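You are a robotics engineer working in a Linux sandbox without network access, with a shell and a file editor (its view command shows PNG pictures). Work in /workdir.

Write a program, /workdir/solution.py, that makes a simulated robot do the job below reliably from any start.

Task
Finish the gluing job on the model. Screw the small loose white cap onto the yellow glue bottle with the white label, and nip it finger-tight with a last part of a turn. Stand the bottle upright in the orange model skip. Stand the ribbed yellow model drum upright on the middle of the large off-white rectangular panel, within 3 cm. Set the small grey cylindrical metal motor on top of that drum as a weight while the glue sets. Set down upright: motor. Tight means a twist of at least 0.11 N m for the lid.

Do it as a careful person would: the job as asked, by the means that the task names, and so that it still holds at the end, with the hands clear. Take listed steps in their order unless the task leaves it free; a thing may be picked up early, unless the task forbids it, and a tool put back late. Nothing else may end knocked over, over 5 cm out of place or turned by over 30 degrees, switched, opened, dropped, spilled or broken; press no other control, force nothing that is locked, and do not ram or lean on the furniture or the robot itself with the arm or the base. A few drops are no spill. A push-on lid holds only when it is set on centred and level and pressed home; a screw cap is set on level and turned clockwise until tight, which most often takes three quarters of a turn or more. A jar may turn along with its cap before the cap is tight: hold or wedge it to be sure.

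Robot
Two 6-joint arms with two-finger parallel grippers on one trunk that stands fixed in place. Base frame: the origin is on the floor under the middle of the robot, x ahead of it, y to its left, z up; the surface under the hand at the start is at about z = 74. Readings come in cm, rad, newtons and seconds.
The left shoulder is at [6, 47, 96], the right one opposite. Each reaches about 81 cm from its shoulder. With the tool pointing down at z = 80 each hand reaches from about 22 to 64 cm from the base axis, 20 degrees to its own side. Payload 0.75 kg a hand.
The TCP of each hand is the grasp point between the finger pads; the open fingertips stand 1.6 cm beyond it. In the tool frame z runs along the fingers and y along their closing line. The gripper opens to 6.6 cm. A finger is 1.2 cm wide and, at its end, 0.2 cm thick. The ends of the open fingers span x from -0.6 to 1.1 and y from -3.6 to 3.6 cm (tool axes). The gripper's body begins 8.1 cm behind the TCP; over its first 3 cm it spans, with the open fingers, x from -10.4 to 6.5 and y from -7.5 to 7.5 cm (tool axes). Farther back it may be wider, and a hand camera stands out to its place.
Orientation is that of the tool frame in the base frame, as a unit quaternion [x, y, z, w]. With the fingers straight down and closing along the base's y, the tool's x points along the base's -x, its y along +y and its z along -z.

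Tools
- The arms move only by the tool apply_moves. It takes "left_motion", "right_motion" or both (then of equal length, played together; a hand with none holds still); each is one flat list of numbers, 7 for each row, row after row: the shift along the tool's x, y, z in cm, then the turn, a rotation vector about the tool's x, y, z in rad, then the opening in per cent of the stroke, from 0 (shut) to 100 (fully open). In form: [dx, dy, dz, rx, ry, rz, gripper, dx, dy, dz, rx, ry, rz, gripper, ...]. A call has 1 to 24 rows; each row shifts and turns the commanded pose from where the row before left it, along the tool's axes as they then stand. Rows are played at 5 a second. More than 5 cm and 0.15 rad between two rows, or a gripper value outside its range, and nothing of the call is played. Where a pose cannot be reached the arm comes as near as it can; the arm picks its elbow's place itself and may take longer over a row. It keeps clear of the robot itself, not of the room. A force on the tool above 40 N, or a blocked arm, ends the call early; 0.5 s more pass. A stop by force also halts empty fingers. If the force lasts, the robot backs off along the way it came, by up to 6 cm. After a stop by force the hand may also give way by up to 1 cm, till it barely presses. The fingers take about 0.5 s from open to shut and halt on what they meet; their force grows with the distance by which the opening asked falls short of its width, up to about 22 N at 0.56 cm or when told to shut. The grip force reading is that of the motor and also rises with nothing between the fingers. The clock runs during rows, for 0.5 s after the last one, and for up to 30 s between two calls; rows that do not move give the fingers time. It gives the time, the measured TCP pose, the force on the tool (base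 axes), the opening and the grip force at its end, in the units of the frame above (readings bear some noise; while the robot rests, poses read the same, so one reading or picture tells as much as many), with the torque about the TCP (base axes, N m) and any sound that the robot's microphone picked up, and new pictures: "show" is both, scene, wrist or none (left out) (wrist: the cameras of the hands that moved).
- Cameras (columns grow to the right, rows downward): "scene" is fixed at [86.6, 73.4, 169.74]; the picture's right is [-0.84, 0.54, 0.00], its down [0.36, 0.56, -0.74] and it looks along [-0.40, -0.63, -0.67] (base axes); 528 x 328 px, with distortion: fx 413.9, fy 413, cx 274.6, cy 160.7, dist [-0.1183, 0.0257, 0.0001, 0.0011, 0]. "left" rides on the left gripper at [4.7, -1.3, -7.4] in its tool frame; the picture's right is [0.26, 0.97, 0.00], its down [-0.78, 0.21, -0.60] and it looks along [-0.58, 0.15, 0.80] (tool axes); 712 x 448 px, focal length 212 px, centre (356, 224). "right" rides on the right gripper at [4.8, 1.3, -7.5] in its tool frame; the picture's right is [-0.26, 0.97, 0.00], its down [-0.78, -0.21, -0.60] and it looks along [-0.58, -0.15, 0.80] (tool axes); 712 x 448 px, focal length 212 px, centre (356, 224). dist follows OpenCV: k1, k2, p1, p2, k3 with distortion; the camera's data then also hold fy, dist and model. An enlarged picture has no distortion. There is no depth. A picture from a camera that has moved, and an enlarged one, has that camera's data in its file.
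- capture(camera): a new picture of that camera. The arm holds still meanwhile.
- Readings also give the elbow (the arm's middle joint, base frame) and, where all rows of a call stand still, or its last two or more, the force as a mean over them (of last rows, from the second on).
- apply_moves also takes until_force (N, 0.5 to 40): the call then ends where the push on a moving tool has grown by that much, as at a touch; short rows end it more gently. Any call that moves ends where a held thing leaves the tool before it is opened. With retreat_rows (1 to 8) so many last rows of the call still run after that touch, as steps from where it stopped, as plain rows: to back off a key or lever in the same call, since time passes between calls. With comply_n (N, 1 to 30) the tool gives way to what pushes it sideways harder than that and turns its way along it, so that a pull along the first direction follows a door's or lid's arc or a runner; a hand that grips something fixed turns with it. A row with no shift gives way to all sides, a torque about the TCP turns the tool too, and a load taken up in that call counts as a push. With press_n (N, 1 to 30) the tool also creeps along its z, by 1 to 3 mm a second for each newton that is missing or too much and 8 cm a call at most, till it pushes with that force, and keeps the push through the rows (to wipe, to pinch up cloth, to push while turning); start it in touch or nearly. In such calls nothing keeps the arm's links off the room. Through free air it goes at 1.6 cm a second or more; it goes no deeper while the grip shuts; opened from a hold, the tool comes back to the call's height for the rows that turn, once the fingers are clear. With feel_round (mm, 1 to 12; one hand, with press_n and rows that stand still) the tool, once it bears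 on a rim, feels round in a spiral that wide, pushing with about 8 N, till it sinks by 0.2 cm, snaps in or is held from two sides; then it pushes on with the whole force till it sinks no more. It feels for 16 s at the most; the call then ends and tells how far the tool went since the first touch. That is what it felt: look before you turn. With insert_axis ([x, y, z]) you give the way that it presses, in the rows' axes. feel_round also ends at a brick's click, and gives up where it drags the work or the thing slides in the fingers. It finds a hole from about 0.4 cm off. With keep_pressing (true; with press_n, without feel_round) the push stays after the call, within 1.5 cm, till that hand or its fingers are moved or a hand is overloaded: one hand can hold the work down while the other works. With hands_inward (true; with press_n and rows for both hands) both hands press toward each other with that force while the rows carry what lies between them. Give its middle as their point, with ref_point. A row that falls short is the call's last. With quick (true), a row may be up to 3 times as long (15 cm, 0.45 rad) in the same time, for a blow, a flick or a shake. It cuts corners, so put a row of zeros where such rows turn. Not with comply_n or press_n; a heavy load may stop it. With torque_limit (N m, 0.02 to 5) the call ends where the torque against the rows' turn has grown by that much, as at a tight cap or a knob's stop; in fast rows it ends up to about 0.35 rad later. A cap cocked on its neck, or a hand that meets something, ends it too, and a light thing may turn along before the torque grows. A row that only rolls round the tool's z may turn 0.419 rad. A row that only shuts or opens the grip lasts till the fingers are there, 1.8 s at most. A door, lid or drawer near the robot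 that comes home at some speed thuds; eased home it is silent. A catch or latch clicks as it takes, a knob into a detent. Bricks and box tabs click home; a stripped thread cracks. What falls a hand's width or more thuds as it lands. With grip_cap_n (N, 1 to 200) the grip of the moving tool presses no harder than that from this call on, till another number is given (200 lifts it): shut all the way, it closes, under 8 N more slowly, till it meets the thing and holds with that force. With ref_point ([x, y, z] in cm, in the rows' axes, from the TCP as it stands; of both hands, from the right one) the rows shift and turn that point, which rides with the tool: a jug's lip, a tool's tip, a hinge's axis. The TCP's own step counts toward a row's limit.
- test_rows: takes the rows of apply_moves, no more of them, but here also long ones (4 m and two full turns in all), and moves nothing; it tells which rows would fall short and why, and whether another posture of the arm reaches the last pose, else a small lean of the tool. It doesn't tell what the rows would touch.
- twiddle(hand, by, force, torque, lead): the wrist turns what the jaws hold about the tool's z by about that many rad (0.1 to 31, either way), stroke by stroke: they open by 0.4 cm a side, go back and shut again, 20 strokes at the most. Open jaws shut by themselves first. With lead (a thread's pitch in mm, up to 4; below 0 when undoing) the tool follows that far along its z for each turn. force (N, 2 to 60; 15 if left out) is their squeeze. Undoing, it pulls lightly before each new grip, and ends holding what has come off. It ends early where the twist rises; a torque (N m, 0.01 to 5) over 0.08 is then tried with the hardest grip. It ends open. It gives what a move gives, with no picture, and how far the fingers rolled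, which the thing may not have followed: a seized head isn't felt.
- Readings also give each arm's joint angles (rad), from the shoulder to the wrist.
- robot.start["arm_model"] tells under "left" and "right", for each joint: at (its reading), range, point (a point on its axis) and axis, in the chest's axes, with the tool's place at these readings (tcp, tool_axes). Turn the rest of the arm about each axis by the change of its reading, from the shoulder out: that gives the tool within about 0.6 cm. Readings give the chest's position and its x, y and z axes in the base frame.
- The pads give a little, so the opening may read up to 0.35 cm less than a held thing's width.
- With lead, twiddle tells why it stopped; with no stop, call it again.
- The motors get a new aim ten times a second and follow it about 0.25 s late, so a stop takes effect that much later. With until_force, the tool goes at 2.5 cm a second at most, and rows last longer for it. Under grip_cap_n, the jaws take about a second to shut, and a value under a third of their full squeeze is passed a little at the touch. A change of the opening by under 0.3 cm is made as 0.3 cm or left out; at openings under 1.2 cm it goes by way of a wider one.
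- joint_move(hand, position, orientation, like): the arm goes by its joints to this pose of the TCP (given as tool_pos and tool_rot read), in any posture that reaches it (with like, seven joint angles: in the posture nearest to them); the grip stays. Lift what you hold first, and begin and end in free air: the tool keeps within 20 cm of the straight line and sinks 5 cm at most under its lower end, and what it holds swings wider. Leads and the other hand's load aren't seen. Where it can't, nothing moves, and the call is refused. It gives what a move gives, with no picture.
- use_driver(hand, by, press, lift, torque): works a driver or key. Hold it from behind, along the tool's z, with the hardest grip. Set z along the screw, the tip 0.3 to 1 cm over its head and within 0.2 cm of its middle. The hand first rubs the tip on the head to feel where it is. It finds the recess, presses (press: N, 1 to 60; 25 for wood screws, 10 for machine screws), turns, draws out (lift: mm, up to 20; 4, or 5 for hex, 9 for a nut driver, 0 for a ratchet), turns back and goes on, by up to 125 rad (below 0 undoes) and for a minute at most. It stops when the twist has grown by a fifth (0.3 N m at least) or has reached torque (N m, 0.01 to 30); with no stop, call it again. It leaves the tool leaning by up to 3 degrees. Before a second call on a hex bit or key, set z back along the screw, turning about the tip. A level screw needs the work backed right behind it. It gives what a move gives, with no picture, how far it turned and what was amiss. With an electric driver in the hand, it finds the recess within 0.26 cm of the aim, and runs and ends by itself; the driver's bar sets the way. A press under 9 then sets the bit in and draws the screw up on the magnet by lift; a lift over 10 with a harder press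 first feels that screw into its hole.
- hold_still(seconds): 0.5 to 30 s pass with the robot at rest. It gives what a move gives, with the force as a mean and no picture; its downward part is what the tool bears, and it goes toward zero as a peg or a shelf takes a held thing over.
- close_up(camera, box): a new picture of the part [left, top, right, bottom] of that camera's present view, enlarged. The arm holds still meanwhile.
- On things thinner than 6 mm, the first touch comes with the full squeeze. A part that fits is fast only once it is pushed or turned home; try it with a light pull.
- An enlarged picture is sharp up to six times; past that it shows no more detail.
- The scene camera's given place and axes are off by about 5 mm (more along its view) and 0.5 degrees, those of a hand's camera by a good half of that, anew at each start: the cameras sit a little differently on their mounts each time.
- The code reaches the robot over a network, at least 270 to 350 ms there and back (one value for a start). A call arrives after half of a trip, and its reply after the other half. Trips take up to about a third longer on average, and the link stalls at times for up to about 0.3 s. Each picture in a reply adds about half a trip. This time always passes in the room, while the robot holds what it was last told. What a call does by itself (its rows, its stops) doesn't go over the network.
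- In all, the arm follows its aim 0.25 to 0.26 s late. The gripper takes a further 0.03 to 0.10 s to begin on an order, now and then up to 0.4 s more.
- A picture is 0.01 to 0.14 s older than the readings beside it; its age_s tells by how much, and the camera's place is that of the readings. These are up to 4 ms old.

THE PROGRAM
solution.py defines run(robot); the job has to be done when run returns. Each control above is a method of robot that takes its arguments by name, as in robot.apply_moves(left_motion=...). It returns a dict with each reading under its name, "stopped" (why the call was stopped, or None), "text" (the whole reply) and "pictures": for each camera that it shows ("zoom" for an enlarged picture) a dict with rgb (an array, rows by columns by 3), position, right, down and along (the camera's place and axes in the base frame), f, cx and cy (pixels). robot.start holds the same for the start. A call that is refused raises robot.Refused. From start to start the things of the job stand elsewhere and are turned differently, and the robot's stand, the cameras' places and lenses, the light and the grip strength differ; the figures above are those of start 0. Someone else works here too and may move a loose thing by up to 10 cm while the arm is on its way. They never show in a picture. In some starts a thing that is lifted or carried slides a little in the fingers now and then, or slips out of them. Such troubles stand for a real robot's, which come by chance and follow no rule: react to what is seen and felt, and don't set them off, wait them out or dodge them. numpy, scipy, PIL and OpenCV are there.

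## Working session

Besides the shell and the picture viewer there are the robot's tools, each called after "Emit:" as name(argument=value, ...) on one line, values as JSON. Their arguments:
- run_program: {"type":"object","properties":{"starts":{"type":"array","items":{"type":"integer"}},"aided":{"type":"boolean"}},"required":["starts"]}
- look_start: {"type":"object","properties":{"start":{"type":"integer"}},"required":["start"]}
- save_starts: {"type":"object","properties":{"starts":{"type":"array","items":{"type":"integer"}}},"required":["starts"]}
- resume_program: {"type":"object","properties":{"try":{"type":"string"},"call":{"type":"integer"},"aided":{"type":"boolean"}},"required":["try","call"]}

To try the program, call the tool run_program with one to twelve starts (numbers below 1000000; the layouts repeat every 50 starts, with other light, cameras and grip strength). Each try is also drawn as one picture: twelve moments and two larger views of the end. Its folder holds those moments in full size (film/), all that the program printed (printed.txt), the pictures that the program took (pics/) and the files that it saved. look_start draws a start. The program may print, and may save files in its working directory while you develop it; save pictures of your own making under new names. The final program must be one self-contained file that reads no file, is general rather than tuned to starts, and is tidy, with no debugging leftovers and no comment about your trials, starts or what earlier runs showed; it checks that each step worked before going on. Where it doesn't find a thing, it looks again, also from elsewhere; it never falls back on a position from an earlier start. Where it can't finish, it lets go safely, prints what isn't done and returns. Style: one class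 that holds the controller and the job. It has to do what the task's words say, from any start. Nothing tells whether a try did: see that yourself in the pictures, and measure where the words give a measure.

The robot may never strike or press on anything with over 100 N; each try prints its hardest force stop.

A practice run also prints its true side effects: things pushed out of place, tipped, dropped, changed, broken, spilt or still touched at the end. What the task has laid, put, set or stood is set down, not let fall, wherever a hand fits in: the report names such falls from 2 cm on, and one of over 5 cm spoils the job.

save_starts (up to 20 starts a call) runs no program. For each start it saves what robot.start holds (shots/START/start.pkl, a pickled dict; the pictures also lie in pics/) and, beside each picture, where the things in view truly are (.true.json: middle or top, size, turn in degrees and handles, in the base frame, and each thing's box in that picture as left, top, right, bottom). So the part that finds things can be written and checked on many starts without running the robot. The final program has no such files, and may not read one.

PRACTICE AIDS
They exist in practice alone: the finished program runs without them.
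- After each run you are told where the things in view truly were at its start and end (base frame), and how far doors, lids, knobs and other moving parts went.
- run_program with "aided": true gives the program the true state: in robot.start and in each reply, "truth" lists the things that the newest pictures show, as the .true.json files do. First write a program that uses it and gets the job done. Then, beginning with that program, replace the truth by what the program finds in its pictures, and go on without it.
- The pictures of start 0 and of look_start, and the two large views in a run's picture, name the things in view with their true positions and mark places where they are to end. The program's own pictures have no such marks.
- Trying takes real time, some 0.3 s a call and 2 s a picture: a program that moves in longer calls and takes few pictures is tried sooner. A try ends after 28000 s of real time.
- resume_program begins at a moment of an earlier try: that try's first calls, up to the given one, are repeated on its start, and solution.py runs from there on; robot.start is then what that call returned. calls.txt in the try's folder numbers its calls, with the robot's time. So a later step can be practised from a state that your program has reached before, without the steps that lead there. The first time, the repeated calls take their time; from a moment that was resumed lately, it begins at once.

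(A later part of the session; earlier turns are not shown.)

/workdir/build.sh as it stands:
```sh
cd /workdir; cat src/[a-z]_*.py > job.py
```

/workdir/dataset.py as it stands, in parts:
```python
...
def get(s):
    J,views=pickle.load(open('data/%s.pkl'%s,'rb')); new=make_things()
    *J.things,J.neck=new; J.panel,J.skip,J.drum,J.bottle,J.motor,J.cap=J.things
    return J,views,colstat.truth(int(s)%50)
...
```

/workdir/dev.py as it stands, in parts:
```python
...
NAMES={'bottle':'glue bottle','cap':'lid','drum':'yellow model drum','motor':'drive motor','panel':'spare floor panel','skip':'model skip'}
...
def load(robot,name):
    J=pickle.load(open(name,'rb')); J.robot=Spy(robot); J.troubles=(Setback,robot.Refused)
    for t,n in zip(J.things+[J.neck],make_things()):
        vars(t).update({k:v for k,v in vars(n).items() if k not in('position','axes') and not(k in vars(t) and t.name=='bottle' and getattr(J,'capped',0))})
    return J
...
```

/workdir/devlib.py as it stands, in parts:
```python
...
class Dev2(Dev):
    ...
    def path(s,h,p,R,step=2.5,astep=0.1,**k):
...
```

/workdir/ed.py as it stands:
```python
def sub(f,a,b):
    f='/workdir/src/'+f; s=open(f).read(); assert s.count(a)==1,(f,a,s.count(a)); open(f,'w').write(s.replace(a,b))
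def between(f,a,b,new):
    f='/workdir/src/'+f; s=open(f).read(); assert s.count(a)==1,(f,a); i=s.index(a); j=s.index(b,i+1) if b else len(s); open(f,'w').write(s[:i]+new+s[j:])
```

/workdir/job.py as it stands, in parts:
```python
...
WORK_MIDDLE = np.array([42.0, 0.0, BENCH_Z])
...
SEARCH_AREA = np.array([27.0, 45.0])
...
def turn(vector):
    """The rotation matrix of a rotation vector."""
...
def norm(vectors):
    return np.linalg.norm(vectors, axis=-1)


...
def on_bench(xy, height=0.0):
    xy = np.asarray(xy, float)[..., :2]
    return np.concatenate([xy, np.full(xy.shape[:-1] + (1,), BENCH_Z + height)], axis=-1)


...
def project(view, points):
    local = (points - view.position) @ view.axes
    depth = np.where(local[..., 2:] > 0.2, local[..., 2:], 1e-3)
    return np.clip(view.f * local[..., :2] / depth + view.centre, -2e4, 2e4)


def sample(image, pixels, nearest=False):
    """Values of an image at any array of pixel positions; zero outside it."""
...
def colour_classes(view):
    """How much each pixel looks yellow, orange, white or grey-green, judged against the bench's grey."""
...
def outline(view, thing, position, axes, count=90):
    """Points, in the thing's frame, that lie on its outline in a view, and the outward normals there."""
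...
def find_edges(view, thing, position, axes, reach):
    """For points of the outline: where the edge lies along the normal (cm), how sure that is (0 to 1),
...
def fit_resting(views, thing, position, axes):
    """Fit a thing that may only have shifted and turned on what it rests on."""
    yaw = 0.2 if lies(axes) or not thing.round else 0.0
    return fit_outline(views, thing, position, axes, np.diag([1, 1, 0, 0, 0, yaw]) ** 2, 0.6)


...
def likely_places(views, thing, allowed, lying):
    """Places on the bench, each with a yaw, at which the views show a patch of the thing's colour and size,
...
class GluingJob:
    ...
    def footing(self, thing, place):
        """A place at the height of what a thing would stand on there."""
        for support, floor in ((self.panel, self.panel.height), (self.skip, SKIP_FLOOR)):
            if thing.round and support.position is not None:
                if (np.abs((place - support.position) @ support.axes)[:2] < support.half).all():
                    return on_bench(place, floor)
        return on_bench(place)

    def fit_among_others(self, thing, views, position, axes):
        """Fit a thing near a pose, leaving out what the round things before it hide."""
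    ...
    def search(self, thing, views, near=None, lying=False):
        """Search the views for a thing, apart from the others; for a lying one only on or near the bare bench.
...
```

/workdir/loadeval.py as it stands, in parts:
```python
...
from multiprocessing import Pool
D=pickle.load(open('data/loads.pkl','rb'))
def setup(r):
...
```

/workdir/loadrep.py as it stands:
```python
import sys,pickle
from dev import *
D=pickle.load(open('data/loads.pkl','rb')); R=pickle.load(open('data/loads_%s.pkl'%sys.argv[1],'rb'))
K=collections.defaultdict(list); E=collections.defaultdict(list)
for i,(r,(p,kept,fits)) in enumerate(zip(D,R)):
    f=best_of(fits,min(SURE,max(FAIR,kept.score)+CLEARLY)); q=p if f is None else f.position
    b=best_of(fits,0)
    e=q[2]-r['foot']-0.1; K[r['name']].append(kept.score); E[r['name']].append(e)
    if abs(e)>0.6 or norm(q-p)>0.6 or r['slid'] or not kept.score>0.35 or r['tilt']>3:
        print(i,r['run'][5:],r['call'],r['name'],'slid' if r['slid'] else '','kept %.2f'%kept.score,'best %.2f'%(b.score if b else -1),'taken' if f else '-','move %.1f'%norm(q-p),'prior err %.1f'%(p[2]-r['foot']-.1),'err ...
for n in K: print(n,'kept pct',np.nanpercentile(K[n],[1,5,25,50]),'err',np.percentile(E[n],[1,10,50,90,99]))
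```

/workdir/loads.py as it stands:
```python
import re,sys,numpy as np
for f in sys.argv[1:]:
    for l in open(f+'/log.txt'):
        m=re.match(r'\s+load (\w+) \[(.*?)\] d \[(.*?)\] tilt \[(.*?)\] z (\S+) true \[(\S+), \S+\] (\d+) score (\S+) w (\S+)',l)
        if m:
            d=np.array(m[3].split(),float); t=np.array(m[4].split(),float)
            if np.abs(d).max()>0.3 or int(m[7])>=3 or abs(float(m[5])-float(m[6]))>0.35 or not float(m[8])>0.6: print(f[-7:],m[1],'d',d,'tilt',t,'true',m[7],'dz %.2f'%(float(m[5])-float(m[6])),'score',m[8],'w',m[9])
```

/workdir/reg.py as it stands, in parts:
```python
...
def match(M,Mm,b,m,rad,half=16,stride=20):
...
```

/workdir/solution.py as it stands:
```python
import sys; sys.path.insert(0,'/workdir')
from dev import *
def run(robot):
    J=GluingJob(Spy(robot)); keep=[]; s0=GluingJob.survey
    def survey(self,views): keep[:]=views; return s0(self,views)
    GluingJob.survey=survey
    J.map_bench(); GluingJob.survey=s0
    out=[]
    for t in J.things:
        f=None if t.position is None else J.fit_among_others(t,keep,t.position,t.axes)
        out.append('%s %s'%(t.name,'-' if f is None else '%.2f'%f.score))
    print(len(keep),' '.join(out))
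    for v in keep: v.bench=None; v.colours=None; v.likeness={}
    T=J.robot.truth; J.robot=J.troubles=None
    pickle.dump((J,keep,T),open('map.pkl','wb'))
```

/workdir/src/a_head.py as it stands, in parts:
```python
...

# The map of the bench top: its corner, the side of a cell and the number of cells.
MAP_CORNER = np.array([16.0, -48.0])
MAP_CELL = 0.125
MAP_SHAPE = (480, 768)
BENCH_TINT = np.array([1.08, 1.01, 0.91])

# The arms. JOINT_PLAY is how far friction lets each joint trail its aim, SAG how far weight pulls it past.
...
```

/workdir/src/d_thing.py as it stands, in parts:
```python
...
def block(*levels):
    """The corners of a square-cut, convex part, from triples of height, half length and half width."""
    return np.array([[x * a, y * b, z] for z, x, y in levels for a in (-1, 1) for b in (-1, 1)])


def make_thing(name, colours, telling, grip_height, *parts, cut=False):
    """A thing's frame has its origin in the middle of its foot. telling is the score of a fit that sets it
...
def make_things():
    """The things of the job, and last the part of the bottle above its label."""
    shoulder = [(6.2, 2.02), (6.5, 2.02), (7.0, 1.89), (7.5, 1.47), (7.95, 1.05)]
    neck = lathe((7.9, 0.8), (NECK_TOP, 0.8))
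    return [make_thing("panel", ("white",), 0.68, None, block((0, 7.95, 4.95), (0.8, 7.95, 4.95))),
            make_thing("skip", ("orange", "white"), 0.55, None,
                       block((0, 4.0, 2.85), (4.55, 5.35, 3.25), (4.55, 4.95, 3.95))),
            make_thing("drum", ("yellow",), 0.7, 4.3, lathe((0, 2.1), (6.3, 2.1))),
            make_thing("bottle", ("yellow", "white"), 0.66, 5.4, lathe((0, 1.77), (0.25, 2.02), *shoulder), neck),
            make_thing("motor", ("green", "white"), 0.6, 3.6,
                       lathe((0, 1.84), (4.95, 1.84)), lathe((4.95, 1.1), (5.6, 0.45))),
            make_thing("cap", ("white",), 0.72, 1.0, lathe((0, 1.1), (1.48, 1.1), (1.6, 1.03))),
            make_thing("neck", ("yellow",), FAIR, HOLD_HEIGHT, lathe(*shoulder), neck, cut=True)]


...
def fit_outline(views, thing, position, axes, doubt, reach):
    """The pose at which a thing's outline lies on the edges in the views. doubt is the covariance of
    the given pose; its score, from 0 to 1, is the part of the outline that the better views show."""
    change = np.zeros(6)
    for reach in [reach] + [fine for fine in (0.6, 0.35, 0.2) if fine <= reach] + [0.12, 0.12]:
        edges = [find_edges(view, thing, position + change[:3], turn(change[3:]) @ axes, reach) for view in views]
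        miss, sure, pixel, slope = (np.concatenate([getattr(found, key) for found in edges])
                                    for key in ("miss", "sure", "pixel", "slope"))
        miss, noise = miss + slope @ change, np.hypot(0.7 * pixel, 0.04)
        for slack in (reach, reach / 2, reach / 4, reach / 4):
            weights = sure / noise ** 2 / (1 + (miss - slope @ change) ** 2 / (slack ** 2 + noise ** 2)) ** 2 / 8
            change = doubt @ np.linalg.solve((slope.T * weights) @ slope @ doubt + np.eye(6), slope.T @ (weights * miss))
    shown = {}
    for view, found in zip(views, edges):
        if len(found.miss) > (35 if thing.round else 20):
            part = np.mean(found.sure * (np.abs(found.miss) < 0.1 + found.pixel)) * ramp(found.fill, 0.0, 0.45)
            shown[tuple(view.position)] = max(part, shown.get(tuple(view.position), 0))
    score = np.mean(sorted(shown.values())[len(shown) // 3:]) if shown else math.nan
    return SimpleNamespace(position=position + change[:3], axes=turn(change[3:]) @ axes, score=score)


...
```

Emit:
run_program(starts=[156], aided=true)

```text
start 156: the program ran to its end; ended at 39 s after 22 calls; force stops 0; side effects: none; picture: runs/066_start156/film.png
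truly, at the start (base frame, cm): glue bottle middle [47.5, -5.7, 78.9], turned -99.0 degrees; model skip middle [58.0, -19.5, 76.3], turned 0.0 degrees; yellow model drum middle [32.1, -10.7, 77.1], turned 85.0 degrees; spare floor panel middle [35.2, 15.8, 74.4], turned -59.0 degrees; drive motor middle [40.4, -10.4, 76.8], turned -52.0 degrees; lid middle [49.0, 2.0, 74.8], turned -90.0 degrees; stray screw middle [53.0, 15.5, 74.2], turned -35.0 degrees; model timber middle [63.5, -33.8, 74.7], turned -85.0 degrees; model timber middle [66.0, -27.5, 74.7], turned -104.0 degrees; spare wheel middle [57.0, -44.5, 75.1], turned -90.0 degrees; model timber middle [65.0, -36.0, 74.7], turned -86.0 degrees; cup of nuts middle [70.5, -18.5, 77.0], turned -90.0 degrees; yellow duster middle [67.3, -4.4, 74.0], its own corners [[57.3, 6.0, 74.1], [56.7, -13.8, 74.1], [76.6, -14.4, 74.2], [77.2, 5.3, 74.1]], 100% lying open; paint brush middle [66.4, 9.1, 74.5], turned 5.0 degrees
truly, at the end (base frame, cm): glue bottle middle [47.5, -5.7, 78.9], turned -99.0 degrees; model skip middle [58.0, -19.5, 76.3], turned 0.0 degrees; yellow model drum middle [32.1, -10.7, 77.1], turned 85.0 degrees; spare floor panel middle [35.2, 15.8, 74.4], turned -59.0 degrees; drive motor middle [40.4, -10.4, 76.8], turned -52.0 degrees; near cab door middle [27.5, -74.5, 89.9], turned to 0.0 degrees (shut 0.0, open 80.0); stray screw middle [51.4, 34.3, 74.2], turned -111.0 degrees; far cab door middle [44.9, -74.5, 89.9], turned to 0.0 degrees (shut 0.0, open 80.0); stray screw middle [53.2, -25.7, 74.2], turned -106.0 degrees; spare wheel middle [57.0, -44.5, 75.1], turned -90.0 degrees; loading ramp middle [57.0, 47.7, 74.6], turned -90.0 degrees; truck front wheels middle [36.2,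 -76.5, 78.3], turned to -0.0 degrees (shut 0.0, open 360.0)
truly, parts that move: near cab door turns from 0 (shut) to 80 (open) degrees: 0 at the start, 0 to 0 on the way, 0 at the end; far cab door turns from 0 (shut) to 80 (open) degrees: 0 at the start, 0 to 0 on the way, 0 at the end; truck front wheels turns from 0 (shut) to 360 (open) degrees: -0 at the start, -0 to -0 on the way, -0 at the end
12 panel - skip 0.75 drum 0.89 bottle 0.85 motor 0.84 cap 1.00
```

```bash
cd /workdir && cp job.py solution.py; cat > t32.py <<'E'
from dev import *
J,V,T=pickle.load(open('runs/066_start156/map.pkl','rb'))
t=J.panel; x=T['spare floor panel']
print([ (th.name,th.position) for th in J.things])
al=lambda p:(np.abs(p-WORK_MIDDLE)[...,:2]<SEARCH_AREA).all(-1)
for pl,yaw in likely_places(V,t,al,False)[:6]:
    f=fit_resting(V,t,on_bench(pl),turn([0,0,yaw])); print(pl,np.degrees(yaw),f.position,f.score)
f=fit_resting(V,t,on_bench(x['centre']),turn([0,0,np.radians(x['yaw'])])); print(x['centre'],f.position,f.score)
for i,v in enumerate(V):
    e=find_edges(v,t,f.position,f.axes,0.12)
    if len(e.miss): print(i,v.position,len(e.miss),'fill %.2f sure %.2f near %.2f'%(e.fill,e.sure.mean(),np.mean(np.abs(e.miss)<0.1+e.pixel)), 'rgb',sample(v.rgb,project(v,f.position[None])),{k:float(sample(im,project(v,f.position[None]))[0].round(2)) for k,im in colour_classes(v).items()})
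E
python t32.py
```

```text
[('panel', None), ('skip', array([ 57.76, -19.5 ,  74.  ])), ('drum', array([ 31.59, -10.63,  74.  ])), ('bottle', array([47.29, -5.54, 74.  ])), ('motor', array([ 40.08, -10.29,  74.  ])), ('cap', array([48.84,  2.37, 74.  ]))]
[34.75 16.5  74.  ] 119.99999999999999 [34.74 16.18 74.  ] 0.6506006006006007
[38.75 14.75 74.  ] 29.999999999999996 [38.87 15.15 74.  ] 0.5647209337838317
[35.  20.5 74. ] 29.999999999999996 [35.56 20.65 74.  ] 0.4593722087354789
[34.75 12.5  74.  ] 29.999999999999996 [33.7  12.06 74.  ] 0.3743612503086198
[60.5 43.5 74. ] 0.0 [61.17 43.56 74.  ] 0.2604972310710303
[ 44.   -10.25  74.  ] 29.999999999999996 [ 44.5  -10.09  74.  ] 0.03244797491526495
[35.2, 15.8, 74.4] [34.74 16.18 74.  ] 0.6573573573573573
1 [ 86.54  -0.34 161.67] 47 fill 0.98 sure 1.00 near 1.00 rgb [[236 228 214]] {'yellow': 0.05999999865889549, 'orange': 0.0, 'white': 1.0, 'green': 0.0}
2 [ 86.54  -0.34 161.67] 90 fill 0.98 sure 1.00 near 0.80 rgb [[224 220 203]] {'yellow': 0.0, 'orange': 0.0, 'white': 1.0, 'green': 0.07000000029802322}
4 [ 86.54  -0.34 161.67] 11 fill 0.00 sure 1.00 near 1.00 rgb [[0 0 0]] {'yellow': 0.0, 'orange': 0.0, 'white': 0.0, 'green': 0.0}
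5 [ 86.54  -0.34 161.67] 2 fill -0.01 sure 0.94 near 0.50 rgb [[0 0 0]] {'yellow': 0.0, 'orange': 0.0, 'white': 0.0, 'green': 0.0}
6 [ 21.53   7.77 109.19] 90 fill 0.97 sure 0.99 near 0.58 rgb [[244 237 216]] {'yellow': 0.019999999552965164, 'orange': 0.0, 'white': 1.0, 'green': 0.0}
7 [ 30.05  23.43 110.07] 90 fill 0.95 sure 1.00 near 0.51 rgb [[252 244 220]] {'yellow': 0.23999999463558197, 'orange': 0.0, 'white': 1.0, 'green': 0.0}
8 [ 37.41   9.97 108.89] 42 fill 0.96 sure 1.00 near 0.31 rgb [[228 223 199]] {'yellow': 0.0, 'orange': 0.0, 'white': 1.0, 'green': 0.23000000417232513}
9 [ 22.69  -8.36 109.7 ] 81 fill 0.84 sure 0.99 near 0.49 rgb [[241 236 223]] {'yellow': 0.0, 'orange': 0.0, 'white': 1.0, 'green': 0.1899999976158142}
10 [ 31.22 -23.31 110.48] 37 fill 0.97 sure 0.99 near 0.51 rgb [[235 233 220]] {'yellow': 0.0, 'orange': 0.0, 'white': 1.0, 'green': 0.44999998807907104}
11 [ 38.56 -10.34 109.27] 4 fill 0.00 sure 1.00 near 0.25 rgb [[0 0 0]] {'yellow': 0.0, 'orange': 0.0, 'white': 0.0, 'green': 0.0}
```

```bash
cd /workdir && cat >> t32.py <<'E'
print(x)
ims=[]
for i in (7,9,2):
    v=V[i]; px=project(v,f.position+t.parts[0]@f.axes.T); lo=np.maximum(px.min(0)-15,0).astype(int); hi=(px.max(0)+15).astype(int)
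    k=500/max(hi-lo); im=cv2.resize(v.rgb[lo[1]:hi[1],lo[0]:hi[0]],None,fx=k,fy=k,interpolation=cv2.INTER_CUBIC)
    pts,n=outline(v,t,f.position,f.axes,120)
    for p in (project(v,f.position+pts@f.axes.T)-lo+0.5)*k-0.5: cv2.circle(im,(int(round(p[0])),int(round(p[1]))),1,(255,0,255),-1)
    c=np.zeros((510,510,3),np.uint8); c[:im.shape[0],:im.shape[1]]=im; ims.append(c)
    e=find_edges(v,t,f.position,f.axes,0.3); print(i,e.miss.round(2))
cv2.imwrite('v/m.png',np.hstack(ims)[...,::-1])
E
python t32.py | tail -14
```

```text
9 [ 22.69  -8.36 109.7 ] 81 fill 0.84 sure 0.99 near 0.49 rgb [[241 236 223]] {'yellow': 0.0, 'orange': 0.0, 'white': 1.0, 'green': 0.1899999976158142}
10 [ 31.22 -23.31 110.48] 37 fill 0.97 sure 0.99 near 0.51 rgb [[235 233 220]] {'yellow': 0.0, 'orange': 0.0, 'white': 1.0, 'green': 0.44999998807907104}
11 [ 38.56 -10.34 109.27] 4 fill 0.00 sure 1.00 near 0.25 rgb [[0 0 0]] {'yellow': 0.0, 'orange': 0.0, 'white': 0.0, 'green': 0.0}
{'name': 'spare floor panel', 'centre': [35.2, 15.8, 74.4], 'size': [16.0, 10.0, 0.8], 'yaw': -59.0, 'tilt': 0, 'foot_top_z': [74.0, 74.8]}
7 [0.37 0.37 0.37 0.38 0.37 0.36 0.36 0.36 0.38 0.38 0.37 0.36 0.37 0.38 0.38 0.37 0.36 0.37 0.37 0.37 0.37 0.37 0.36 0.03 0.06 0.05 0.06 0.07 0.04 0.04 0.06 0.07 0.04
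 0.04 0.06 0.05 0.06 0.04 0.06 0.03 0.03 0.03 0.05 0.05 0.07 0.05 0.07 0.06 0.06 0.06 0.05 0.07 0.07 0.07 0.06 0.04 0.06 0.07 0.05 0.05 0.05 0.05 0.05 0.06 0.07 0.06
 0.07 0.04 0.07 0.42 0.45 0.44 0.45 0.45 0.46 0.46 0.46 0.45 0.43 0.43 0.45 0.46 0.48 0.43 0.45 0.48 0.46 0.44 0.46 0.48]
9 [ 0.29  0.28  0.28  0.28  0.28  0.26  0.28  0.27  0.28  0.27  0.3   0.29  0.29  0.29  0.28  0.29  0.28  0.3   0.3   0.3   0.3   0.31  0.32  0.32 -0.13 -0.05 -0.04 -0.04
 -0.07 -0.01 -0.   -0.11 -0.02 -0.31 -0.3  -0.   -0.03  0.02  0.02 -0.01 -0.03  0.04 -0.03  0.    0.   -0.02  0.04  0.02  0.01  0.03  0.01  0.01 -0.    0.02 -0.    0.01
  0.03  0.02  0.03  0.02  0.04  0.02  0.    0.01  0.03  0.09  0.3   0.62  0.64  0.61  0.61  0.62  0.62  0.61  0.62  0.62  0.62  0.62  0.62  0.64  0.63]
2 [ 0.12 -0.01 -0.01 -0.01 -0.02 -0.01 -0.01 -0.01 -0.01 -0.01 -0.02 -0.01 -0.02 -0.01 -0.01 -0.02 -0.02 -0.01 -0.02 -0.02 -0.01 -0.02 -0.01 -0.02 -0.02 -0.01 -0.02 -0.02
 -0.03 -0.01 -0.01 -0.01 -0.   -0.01 -0.01 -0.   -0.02 -0.01 -0.02 -0.01  0.   -0.01 -0.01 -0.02 -0.01 -0.28 -0.03 -0.03 -0.02 -0.02 -0.03 -0.02 -0.03 -0.02 -0.01 -0.01
 -0.02 -0.01 -0.01 -0.02 -0.03 -0.02 -0.02 -0.03 -0.03 -0.03 -0.01 -0.01 -0.02 -0.03 -0.03 -0.02 -0.01  0.32  0.34  0.34  0.32  0.34  0.33  0.34  0.34  0.34  0.33  0.34
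  0.34  0.34  0.34  0.33  0.35  0.35]
```

View /workdir/v/m.png

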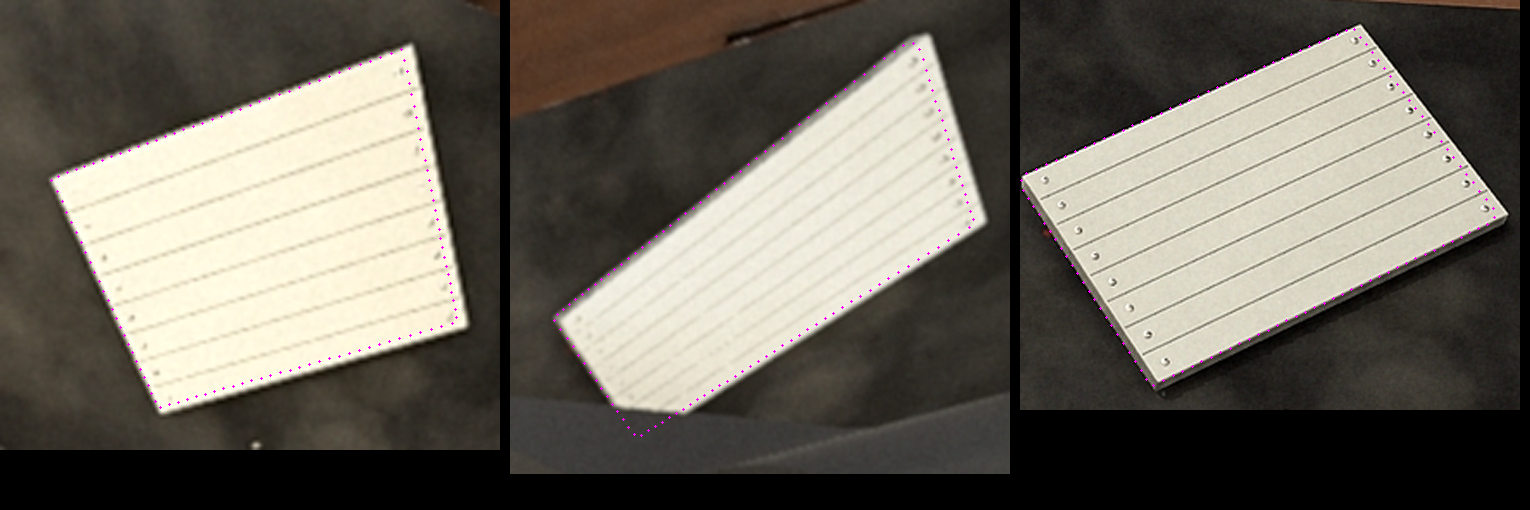

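```bash
cd /workdir && ls data | wc -l; du -sh data; df -h . | tail -1; time python dataset.py 2>&1 | tail -3; ls data | wc -l
```

```text
29
388M	data
/dev/vda        252G   22G   60G  27% /
155 12; 154 12; 153 12; 152 12; 151 12; 150 12; 139 12; 138 12; 137 12; 136 12; 77 12; 73 12; 135 12; 134 12; 133 12; 132 12; 131 12; 130 12; 119 12; 118 12; 117 12; 116 12; 115 12; 114 12; 113 12; 112 12; 111 12; 110 12; 109 12; 108 12; 107 12; 106 12; 105 12; 104 12; 103 12; 102 12; 101 12; 100 12; 89 12; 88 12; 87 12; 86 12; 85 12; 84 12; 83 12; 82 12; 81 12; 80 12; 79 12; 78 12; 76 12; 75 12; 74 12; 72 12; 71 12; 70 12; 69 12; 68 12; 67 12; 66 12; 65 12; 64 12; 63 12; 62 12; 61 12; 60 12; 59 12; 58 12; 57 12; 56 12; 55 12; 54 12; 50 12; 37 12; 53 12; 52 12; 51 12; 39 12; 38 12; 36 12; 35 12; 34 12; 33 12; 32 12; 31 12; 30 12; 29 12; 28 12; 27 12; 26 12; 119
real	5m51.093s
user	5m44.288s
sys	0m11.687s
```

```bash
cd /workdir && python - <<'E'
import pickle,sys
sys.path.insert(0,'.')
from dev import *
J,V,T=pickle.load(open('runs/066_start156/map.pkl','rb')); pickle.dump((J,V),open('data/156.pkl','wb'))
E
cat > scores.py <<'E'
"""true score and best false score of each thing in each first survey"""
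from dataset import *
import sys
out=[]
for f in sorted(glob.glob('data/*.pkl'))[int(sys.argv[1])::2]:
    s=os.path.basename(f)[:-4]
    try: J,V,T=get(s)
    except Exception as e: print(s,'err',repr(e)); continue
    row={'s':s}
    for t in J.things:
        x=np.array(T[NAMES[t.name]]['centre'][:2])
        al=lambda p:(np.abs(p-WORK_MIDDLE)[...,:2]<SEARCH_AREA).all(-1)
        good,bad,rank=None,(0,None),None
        for i,(pl,yaw) in enumerate(likely_places(V,t,al,False)[:8]):
            f=J.fit_among_others(t,V,J.footing(t,pl),turn([0,0,yaw])); d=norm(f.position[:2]-x)
            if d<2.2 and (good is None or f.score>good.score): good,rank=f,i
            elif d>(2.2 if t.round else 9) and f.score>bad[0]:
                own=[o.name for o in J.things if o is not t and o.round and t.round and norm(f.position[:2]-T[NAMES[o.name]]['centre'][:2])<2.8]
                if not own: bad=(f.score,f.position[:2].round())
        row[t.name]=(good.score if good else 0,rank,bad,None if good is None else good.position[:2]-x,x)
        if good and good.score>0.5: t.position,t.axes=good.position,good.axes
    out.append(row)
pickle.dump(out,open('v/scores%s.pkl'%sys.argv[1],'wb'))
E
cat > scorerep.py <<'E'
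import pickle,numpy as np
R=pickle.load(open('v/scores0.pkl','rb'))+pickle.load(open('v/scores1.pkl','rb')); print(len(R))
for n in('panel','skip','drum','bottle','motor','cap'):
    g=sorted((round(float(r[n][0]),2),r['s']) for r in R); b=sorted(((round(float(r[n][2][0]),2),r['s'],r[n][2][1]) for r in R),key=lambda x:-x[0])
    print(n,'true',g[:7],'med',g[len(g)//2][0],'maxrank',max(r[n][1] or 0 for r in R)); print('    false',[(a,s,p.tolist()) for a,s,p in b[:5] if p is not None])
sc=[]
for r in R:
    ns=[n for n in r if n!='s' and r[n][3] is not None]; X=np.array([r[n][4] for n in ns]); Y=X+np.array([r[n][3] for n in ns])
    sc.append((round(float(np.linalg.norm(Y-Y.mean(0))/np.linalg.norm(X-X.mean(0))),4),r['s']))
sc.sort(); print(sc[:5],sc[-5:])
E
(time (OMP_NUM_THREADS=1 python scores.py 0 & OMP_NUM_THREADS=1 python scores.py 1; wait)) 2>&1 | tail -8; python scorerep.py
```

```text
loads err ValueError('too many values to unpack (expected 2)')
loads_wide err ValueError('too many values to unpack (expected 2)')
loads_old err ValueError('too many values to unpack (expected 2)')

real	6m45.147s
user	12m50.052s
sys	0m5.155s
117
panel true [(0.53, '63'), (0.65, '156'), (0.77, '8'), (0.82, '9'), (0.83, '5'), (0.85, '56'), (0.87, '135')] med 0.99 maxrank 1
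    false [(0.63, '132', [58.0, 45.0]), (0.63, '70', [52.0, 40.0]), (0.52, '35', [57.0, 43.0]), (0.52, '53', [61.0, 43.0]), (0.49, '13', [64.0, 45.0])]
skip true [(0.66, '28'), (0.68, '18'), (0.7, '114'), (0.7, '118'), (0.7, '14'), (0.7, '64'), (0.7, '77')] med 0.8 maxrank 6
    false [(0.58, '65', [44.0, 28.0]), (0.52, '74', [38.0, 22.0]), (0.51, '71', [29.0, 20.0]), (0.5, '60', [54.0, 42.0]), (0.47, '150', [46.0, 13.0])]
drum true [(0.89, '156'), (0.91, '65'), (0.93, '115'), (0.93, '15'), (0.96, '72'), (0.97, '69'), (0.98, '0')] med 1.0 maxrank 0
    false [(0.47, '102', [64.0, 3.0]), (0.4, '85', [63.0, -46.0]), (0.39, '2', [64.0, 3.0]), (0.36, '118', [65.0, 4.0]), (0.36, '111', [63.0, 4.0])]
bottle true [(0.85, '156'), (0.9, '38'), (0.93, '16'), (0.93, '61'), (0.93, '65'), (0.93, '66'), (0.93, '78')] med 0.98 maxrank 1
    false [(0.54, '136', [65.0, -19.0]), (0.54, '74', [65.0, -19.0]), (0.52, '20', [66.0, -23.0]), (0.52, '24', [66.0, -19.0]), (0.52, '71', [65.0, -18.0])]
motor true [(0.72, '12'), (0.75, '86'), (0.8, '88'), (0.83, '0'), (0.83, '136'), (0.83, '38'), (0.83, '39')] med 0.92 maxrank 6
    false [(0.56, '32', [70.0, -19.0]), (0.55, '25', [60.0, 39.0]), (0.52, '108', [60.0, 44.0]), (0.47, '13', [60.0, 40.0]), (0.47, '74', [65.0, -19.0])]
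cap true [(0.88, '109'), (0.88, '60'), (0.89, '64'), (0.93, '100'), (0.93, '112'), (0.93, '113'), (0.93, '114')] med 0.99 maxrank 6
    false [(0.63, '52', [65.0, 9.0]), (0.62, '137', [65.0, 14.0]), (0.58, '24', [66.0, 9.0]), (0.57, '12', [60.0, 39.0]), (0.57, '152', [65.0, 9.0])]
[(0.9877, '154'), (0.9895, '35'), (0.99, '17'), (0.9908, '61'), (0.9914, '65')] [(1.0096, '56'), (1.0108, '133'), (1.011, '63'), (1.0122, '156'), (1.0151, '8')]
```

```bash
cd /workdir && mkdir -p data2 && mv data/loads*.pkl data2/ && grep -n "data/loads" *.py; sed -i 's#data/loads#data2/loads#g' loadset.py loadeval.py loadrep.py loads.py
python - <<'E'
from ed import *
sub('d_thing.py','''    change = np.zeros(6)
    for reach in [reach]''','''    change, slop = np.zeros(6), max(0.04, SCALE_ERROR * norm(thing.half))
    for reach in [reach]''')
sub('d_thing.py','np.hypot(0.7 * pixel, 0.04)','np.hypot(0.7 * pixel, slop)')
sub('d_thing.py','(np.abs(found.miss) < 0.1 + found.pixel))','(np.abs(found.miss) < 2.5 * slop + found.pixel))')
sub('d_thing.py','block((0, 7.95, 4.95), (0.8, 7.95, 4.95))','block((0, 8.0, 5.0), (0.8, 8.0, 5.0))')
sub('a_head.py','''# The map of the bench top: its corner, the side of a cell and the number of cells.''','''# The map of the bench top: its corner, the side of a cell, the number of cells and how far off its scale may be.''')
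sub('a_head.py','''MAP_SHAPE = (480, 768)
''','''MAP_SHAPE = (480, 768)
SCALE_ERROR = 0.01
''')
E
sh build.sh; sed -i 's/for t in J.things:/for t in J.things[:int(sys.argv[2])]:/' scores.py; sed -i "s/for n in('panel','skip','drum','bottle','motor','cap'):/for n in [k for k in R[0] if k!='s']:/" scorerep.py
(time (OMP_NUM_THREADS=1 python scores.py 0 2 & OMP_NUM_THREADS=1 python scores.py 1 2; wait)) 2>&1 | tail -4; python scorerep.py
```

```text
loadeval.py:5:D=pickle.load(open('data/loads.pkl','rb'))
loadeval.py:39:    pickle.dump(R,open('data/loads_%s.pkl'%sys.argv[1],'wb'))
loadrep.py:3:D=pickle.load(open('data/loads.pkl','rb')); R=pickle.load(open('data/loads_%s.pkl'%sys.argv[1],'rb'))
loadset.py:1:"""rebuild load measurements from aided logs -> data/loads.pkl"""
loadset.py:35:pickle.dump(out,open('data/loads.pkl','wb')); print(len(out),collections.Counter((r['name'],r['slid']) for r in out))

real	2m19.456s
user	4m28.023s
sys	0m1.635s
117
panel true [(0.98, '119'), (0.98, '15'), (0.99, '103'), (0.99, '104'), (0.99, '105'), (0.99, '115'), (0.99, '131')] med 1.0 maxrank 1
    false [(0.66, '70', [53.0, 40.0]), (0.65, '132', [58.0, 45.0]), (0.59, '35', [57.0, 43.0]), (0.55, '53', [61.0, 43.0]), (0.53, '7', [62.0, 38.0])]
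skip true [(0.72, '28'), (0.75, '109'), (0.75, '14'), (0.76, '77'), (0.77, '135'), (0.77, '156'), (0.77, '18')] med 0.87 maxrank 6
    false [(0.59, '65', [44.0, 28.0]), (0.58, '74', [38.0, 22.0]), (0.53, '72', [40.0, 19.0]), (0.51, '150', [46.0, 13.0]), (0.51, '71', [29.0, 20.0])]
[(0.988, '154'), (0.9887, '35'), (0.9898, '61'), (0.9902, '17'), (0.9912, '65')] [(1.0111, '16'), (1.0115, '156'), (1.0125, '21'), (1.0128, '116'), (1.0151, '8')]
```

```bash
cd /workdir && cat runs/065_start158/calls.txt | awk '{printf "%s:%s:%s ", $1,$2,substr($4,1,5)}' | cut -c1-2600; ls runs/065_start158/pics/*.png | xargs -n1 basename | sed 's/.png//' | tr '\n' ' ' | cut -c1-1200
```

```text
1:3.0:apply 2:6.3:apply 3:9.5:apply 4:9.9:captu 5:12.4:apply 6:12.8:captu 7:15.7:apply 8:16.0:captu 9:20.6:apply 10:23.9:apply 11:24.2:captu 12:26.8:apply 13:27.1:captu 14:30.0:apply 15:30.3:captu 16:34.9:apply 17:35.3:close 18:35.8:close 19:36.4:close 20:36.9:close 21:37.5:close 22:38.0:close 23:56.6:apply 24:57.8:apply 25:58.2:captu 26:59.8:apply 27:62.1:apply 28:62.4:captu 29:64.0:apply 30:65.4:apply 31:67.2:apply 32:67.6:captu 33:70.3:apply 34:70.7:captu 35:73.3:hold_ 36:75.5:apply 37:77.5:hold_ 38:78.7:apply 39:80.0:apply 40:82.1:apply 41:85.8:apply 42:89.3:apply 43:89.7:captu 44:92.6:apply 45:93.0:captu 46:96.5:apply 47:96.8:captu 48:101.2:apply 49:104.7:apply 50:105.1:captu 51:108.1:apply 52:108.4:captu 53:111.7:apply 54:112.1:captu 55:116.6:apply 56:117.0:close 57:117.5:close 58:118.1:close 59:118.6:close 60:119.1:close 61:119.7:close 62:127.2:apply 63:128.5:apply 64:128.8:captu 65:131.6:apply 66:131.9:captu 67:133.8:apply 68:134.8:apply 69:135.9:apply 70:137.7:apply 71:139.4:apply 72:139.8:captu 73:143.3:apply 74:143.7:captu 75:145.6:apply 76:145.9:captu 77:147.6:apply 78:148.7:apply 79:150.2:apply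 80:151.4:apply 81:152.7:apply 82:154.8:apply 83:155.2:captu 84:157.3:apply 85:160.6:apply 86:164.9:apply 87:166.2:apply 88:166.5:captu 89:168.1:apply 90:169.2:apply 91:171.3:apply 92:171.6:captu 93:173.2:apply 94:174.3:apply 95:175.3:apply 96:177.1:apply 97:178.8:apply 98:179.1:captu 99:181.6:apply 100:186.7:apply 101:188.6:apply 102:188.9:captu 103:191.2:apply 104:192.5:apply 105:193.8:apply 106:195.9:apply 107:196.3:captu 108:197.9:apply 109:202.8:apply 110:206.0:apply 111:206.4:captu 112:209.5:apply 113:209.8:captu 114:213.2:apply 115:213.5:captu 116:217.8:apply 117:221.1:apply 118:221.5:captu 119:224.3:apply 120:224.7:captu 121:228.0:apply 122:228.3:captu 123:232.8:apply 124:233.2:close 125:233.7:close 126:234.2:close 127:234.8:close 128:235.3:close 129:235.9:close 130:245.2:apply 131:246.2:apply 132:246.6:captu 133:249.2:apply 134:249.6:captu 135:251.4:apply 136:253.2:apply 137:254.8:apply 138:255.2:captu 139:257.5:apply 140:258.9:apply 141:260.8:hold_ 142:262.1:apply 143:263.4:apply 144:265.4:apply 145:270.1:apply 146:273.4:apply 147:273.8:captu 148:276.9:apply 149:277.3:captu 150:280.7:apply 151:281.0:captu 152:285.3:apply 153:288.6:apply 154:289.0:captu 155:291.9:apply 156:292.2:captu 157:295.5:apply 158:295.8:captu 159:300.2:apply 160:300.7:close 161:301.2:close 162:301.8:close 163:302.3:close 164:302.8:close 165:303.3:close 166:313.3:apply 167:313.7:captu 168:316.6:apply 169:317.0:captu 170:320.0:apply 171:320.4:captu 172:324.3:apply 173:327
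000_left 000_right 000_scene 005_left 008_left 010_left 014_right 017_right 019_right 022_zoom 023_zoom 024_zoom 025_zoom 026_zoom 027_zoom 031_left 035_left 040_left 042_left 054_left 057_left 059_left 063_right 066_right 068_right 071_zoom 072_zoom 073_zoom 074_zoom 075_zoom 076_zoom 080_right 082_right 089_right 092_right 094_right 102_right 108_left 113_left 120_left 125_left 130_left 135_left 137_left 139_left 143_right 145_right 148_right 150_zoom 151_zoom 152_zoom 153_zoom 154_zoom 155_zoom 159_left 161_left 165_left 176_left 178_left 180_left 184_right 186_right 188_right 190_zoom 191_zoom 192_zoom 193_zoom 194_zoom 195_zoom 198_left 200_left 202_left 205_right 208_right 210_right 214_left 216_left 218_left 221_right 223_right 226_right 228_zoom 229_zoom 230_zoom 231_zoom 232_zoom 233_zoom 236_left 238_left 240_left 243_right 245_right 248_right 251_left 254_left 256_left 259_right 261_right 263_right 266_zoom 267_zoom 268_zoom 269_zoom 270_zoom 271_zoom 273_left 275_left 277_left 281_right 283_right 285_right 289_left 291_left 293_left 296_right 298_right 300_right 302_zoom 303_zoom 305_zoom 306_zoom 307_zoom 308_zoom 310_left 312_left 314_left 317_right 320_right 322_righ
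```

```bash
cd /workdir && python - <<'E'
from ed import *
sub('d_thing.py','make_thing("panel", ("white",), 0.68','make_thing("panel", ("white",), 0.75')
sub('d_thing.py','("orange", "white"), 0.55','("orange", "white"), 0.6')
import cv2,numpy as np
d='runs/065_start158/pics/'
ns=('031_left','035_left','040_left','042_left','057_left','108_left','113_left','120_left','125_left','130_left','135_left','159_left','161_left','165_left','176_left','178_left')
ims=[cv2.resize(cv2.imread(d+n+'.png'),(400,252),interpolation=cv2.INTER_AREA) for n in ns]
for n,i in zip(ns,ims): cv2.putText(i,n,(5,20),0,0.6,(0,255,0),2)
cv2.imwrite('v/m.png',np.vstack([np.hstack(ims[i:i+4]) for i in range(0,16,4)]))
E
sh build.sh
```

```text
(no output)
```

View /workdir/v/m.png

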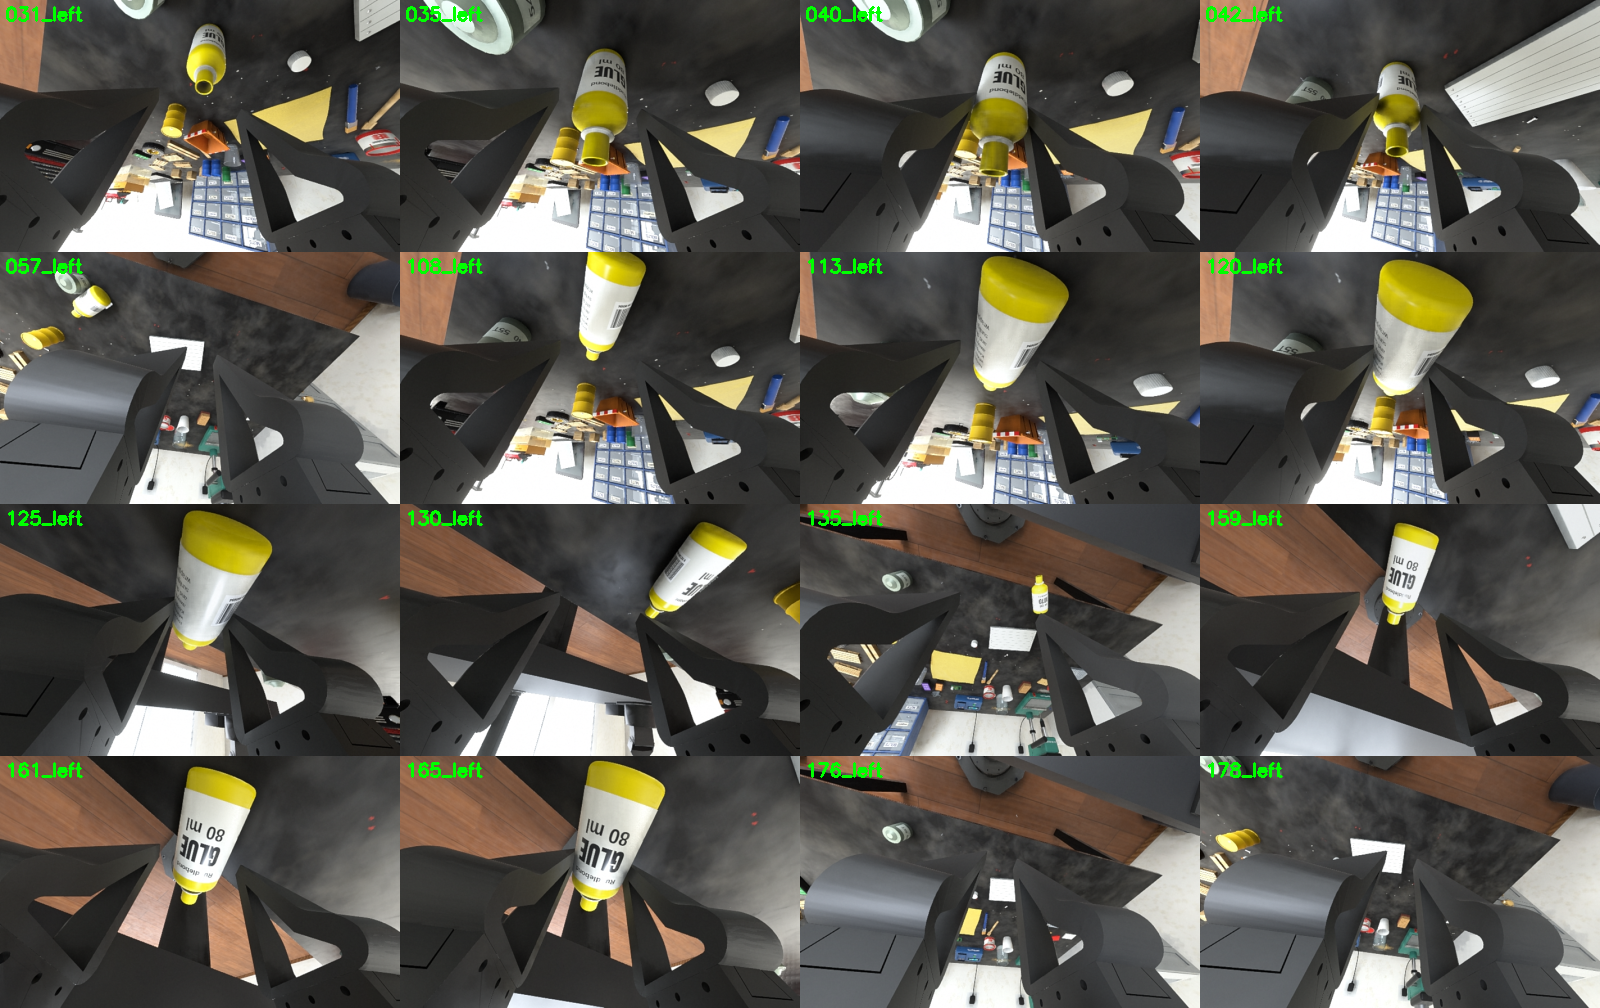

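```bash
cd /workdir && python - <<'E'
import glob,re,numpy as np
for f in sorted(glob.glob('runs/0[3-9]*/log.txt')):
    L=open(f).read().split('\n')
    for i,l in enumerate(L):
        m=re.match(r'\s+load (\w+) \[(.*?)\] d \[(.*?)\].* z ([\d.]+) true (\S+).* w ([\d.]+)',l)
        if m:
            d=np.array(m[3].split(),float)
            if np.linalg.norm(d)>0.7: print(f[5:-8],i,'SLIDE',m[1],d,'z',m[4],m[5],'w',m[6])
        if l.startswith('!!') and ('left the tool' in l or 'slipped' in l):
            prev=[x for x in L[:i] if x.startswith('    load')][-1]
            nxt=[x.strip() for x in L[i-3:i+25] if 'truth' in x and 'call' not in x][-2:]
            print(f[5:-8],i,'SLIP',l[3:20],prev.split()[1],re.search(r'w [\d.]+',prev)[0],[re.sub(r'truth \d+ ','',x) for x in nxt])
E
```

```text
030_start11 217 SLIP carry @209: the l motor w 3.56 ['drive motor [44.3, -1.3, 78.0] > [43.2, 0.7, 76.8] tilt 0']
030_start5 129 SLIDE bottle [ 0.23 -0.01  1.22] z 74.62 [74.2, w 3.81
032_start15 114 SLIDE bottle [ 0.12 -0.04  0.69] z 79.57 [79.4, w 3.78
032_start15 179 SLIP carry @199: the m motor w 3.5 ['drive motor [48.7, 26.8, 80.9] > [51.9, 19.5, 76.2] tilt 101', 'drive motor [51.9, 19.5, 76.2] > [52.6, 18.8, 75.9] tilt 90']
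037_start39 203 SLIDE motor [-0.58  0.02  0.5 ] z 75.33 [75.5, w 3.55
043_start1 226 SLIP carry @363: the l motor w 3.6 ['drive motor [46.7, -7.0, 77.9] > [45.1, -2.2, 76.8] tilt 0']
047_start62 227 SLIP carry @277: the l motor w 3.6 ['drive motor [36.7, -7.1, 77.7] > [36.2, 3.3, 76.8] tilt 0']
047_start63 266 SLIP carry @283: the m motor w 3.6 ['drive motor [43.3, 15.0, 84.3] > [43.3, 11.4, 76.8] tilt 1']Traceback (most recent call last):
  File "<stdin>", line 10, in <module>
IndexError: list index out of range
```

```bash
cd /workdir && cat > slides.py <<'E'
import glob,re,sys,numpy as np
for f in sorted(glob.glob(sys.argv[1]+'/log.txt')):
    L=open(f).read().split('\n')
    for i,l in enumerate(L):
        m=re.match(r'\s+load (\w+) \[(.*?)\] d \[(.*?)\].* z ([\d.]+) true (\S+).* w ([\d.]+)',l)
        if m:
            d=np.array(m[3].split(),float)
            if np.linalg.norm(d)>0.6: print(f[5:-8],i,'SLIDE',m[1],d,'z',m[4],m[5],'w',m[6])
        if l.startswith('!!') and ('left the tool' in l or 'slipped' in l):
            prev=([x for x in L[:i] if x.startswith('    load')] or ['- - w 0'])[-1]
            nxt=[x.strip() for x in L[i-3:i+25] if 'truth' in x and 'call' not in x][-2:]
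            print(f[5:-8],i,'SLIP',l[3:20],prev.split()[1],re.search(r'w [\d.]+',prev)[0],[re.sub(r'truth \d+ ','',x) for x in nxt])
E
python slides.py 'runs/0[4-9]*' | sed -n '4,$p' | cut -c1-220; grep -l "" runs/0[3-9]*/log.txt | wc -l
```

```text
047_start62 227 SLIP carry @277: the l motor w 3.6 ['drive motor [36.7, -7.1, 77.7] > [36.2, 3.3, 76.8] tilt 0']
047_start63 266 SLIP carry @283: the m motor w 3.6 ['drive motor [43.3, 15.0, 84.3] > [43.3, 11.4, 76.8] tilt 1']
049_start84 36 SLIP carry @34: the ri - w 0 []
049_start86 199 SLIDE drum [ 0.18 -0.01  0.68] z 76.61 [76.6, w 4.04
049_start89 172 SLIP carry @213: the l motor w 3.53 ['drive motor [32.3, 0.8, 77.9] > [34.9, 4.9, 76.8] tilt 0']
049_start89 210 SLIP carry @248: the l motor w 3.61 ['drive motor [34.8, 5.0, 78.3] > [34.2, 7.6, 76.8] tilt 0']
052_start100 169 SLIP carry @216: the l motor w 3.59 ['drive motor [31.9, 3.3, 78.6] > [36.5, 7.0, 76.8] tilt 0']
052_start105 86 SLIP carry @140: the r bottle w 3.87 ['glue bottle [47.5, -13.3, 81.0] > [50.1, -15.6, 78.9] tilt 1', 'lid [47.5, -13.3, 85.4] > [50.0, -15.6, 83.4] tilt 1']
059_start136 87 SLIP carry @133: the r bottle w 3.92 ['glue bottle [42.9, -11.4, 80.3] > [42.6, -15.2, 78.9] tilt 0', 'lid [43.0, -11.4, 84.8] > [42.6, -15.2, 83.3] tilt 0']
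059_start136 127 SLIP carry @168: the r bottle w 3.88 ['glue bottle [42.7, -15.1, 80.5] > [46.4, -22.7, 76.0] tilt 90', 'lid [42.7, -15.1, 85.0] > [46.7, -27.2, 76.0] tilt 90']
132
```

```bash
cd /workdir && grep -H -B4 "^!!.*slid" runs/0[45]*/log.txt | grep -E "load|truth|!!" | cut -c6-235 | sed 's#/log.txt##'
```

```text
046_start5:!! pick_up @198: the bottle has slid in the fingers
047_start62-    load bottle [ 0.94 -0.03  5.85] d [-0.   -0.03 -0.15] tilt [-0.01  0.03] z 75.72 true [75.5, 85.3] 0 score 0.90 w 3.88 all [0.92, 0.9]
047_start62-      truth 33 glue bottle [47.5, -3.5, 80.4] > [36.6, -0.6, 79.0] tilt 2
047_start62:!! carry @34: the bottle has slid in the fingers
047_start63-      truth 164 glue bottle [42.4, -9.7, 81.1] > [52.3, -14.7, 79.0] tilt 3
047_start63-      truth 164 lid [42.4, -9.7, 85.6] > [52.5, -14.9, 83.4] tilt 3
047_start63:!! carry @165: the bottle has slid in the fingers
047_start63-    load motor [ 1.02 -0.    4.22] d [ 0.12 -0.   -0.13] tilt [0.95 1.14] z 75.01 true [74.8, 80.5] 1 score 0.85 w 3.6 all [0.84, 0.85]
047_start63-      truth 279 drive motor [47.2, 4.6, 77.7] > [43.4, 14.9, 84.3] tilt 1
047_start63:!! carry @280: the motor has slid in the fingers
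049_start80-    load bottle [1.   0.   5.99] d [0. 0. 0.] tilt [-0.55  0.67] z 75.32 true [75.3, 85.1] 1 score 0.76 w 3.89 all [0.86, 0.76]
049_start80-      truth 32 glue bottle [50.9, -10.6, 80.2] > [43.2, -2.7, 78.9] tilt 0
049_start80:!! carry @33: the bottle has slid in the fingers
049_start80-      truth 201 glue bottle [36.5, 1.9, 81.2] > [47.0, -2.4, 79.0] tilt 4
049_start80-      truth 201 lid [36.4, 1.9, 85.6] > [47.3, -2.5, 83.4] tilt 4
049_start80:!! carry @202: the bottle has slid in the fingers
049_start84:!! pick_up @32: the bottle has slid in the fingers
049_start84:!! pick_up @195: the bottle has slid in the fingers
049_start86:!! pick_up @146: the bottle has slid in the fingers
052_start107:!! pick_up @211: the motor has slid in the fingers
053_start115-    load drum [ 2.71 -0.01  4.88] d [-0.   -0.01 -0.13] tilt [-0.19  0.04] z 76.82 true [76.6, 83.0] 1 score 0.98 w 4.08 all [0.99, 0.98]
053_start115-      truth 188 yellow model drum [55.2, 1.0, 79.8] > [52.9, 12.0, 79.3] tilt 1
053_start115:!! carry @189: the drum has slid in the fingers
053_start115-      truth 191 yellow model drum [52.9, 12.1, 79.3] > [53.5, 12.1, 77.2] tilt 1
053_start115:!! carry @192: the drum has slid in the fingers
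053_start119:!! pick_up @167: the bottle has slid in the fingers
059_start137-      truth 149 glue bottle [52.8, -13.9, 79.3] > [42.9, -14.3, 79.5] tilt 2
059_start137-      truth 149 lid [52.9, -13.9, 83.8] > [43.0, -14.2, 83.9] tilt 2
059_start137:!! carry @150: the bottle has slid in the fingers
059_start137-      truth 193 glue bottle [52.9, -14.4, 85.6] > [52.8, -14.5, 79.9] tilt 1
059_start137-      truth 193 lid [52.8, -14.4, 90.1] > [52.9, -14.5, 84.3] tilt 1
059_start137:!! set_down @194: the bottle has slid in the fingers
059_start137-      truth 196 glue bottle [52.8, -14.6, 79.5] > [42.8, -14.5, 80.8] tilt 5
059_start137-      truth 196 lid [52.8, -14.6, 84.0] > [43.1, -14.2, 85.2] tilt 5
059_start137:!! carry @197: the bottle has slid in the fingers
```

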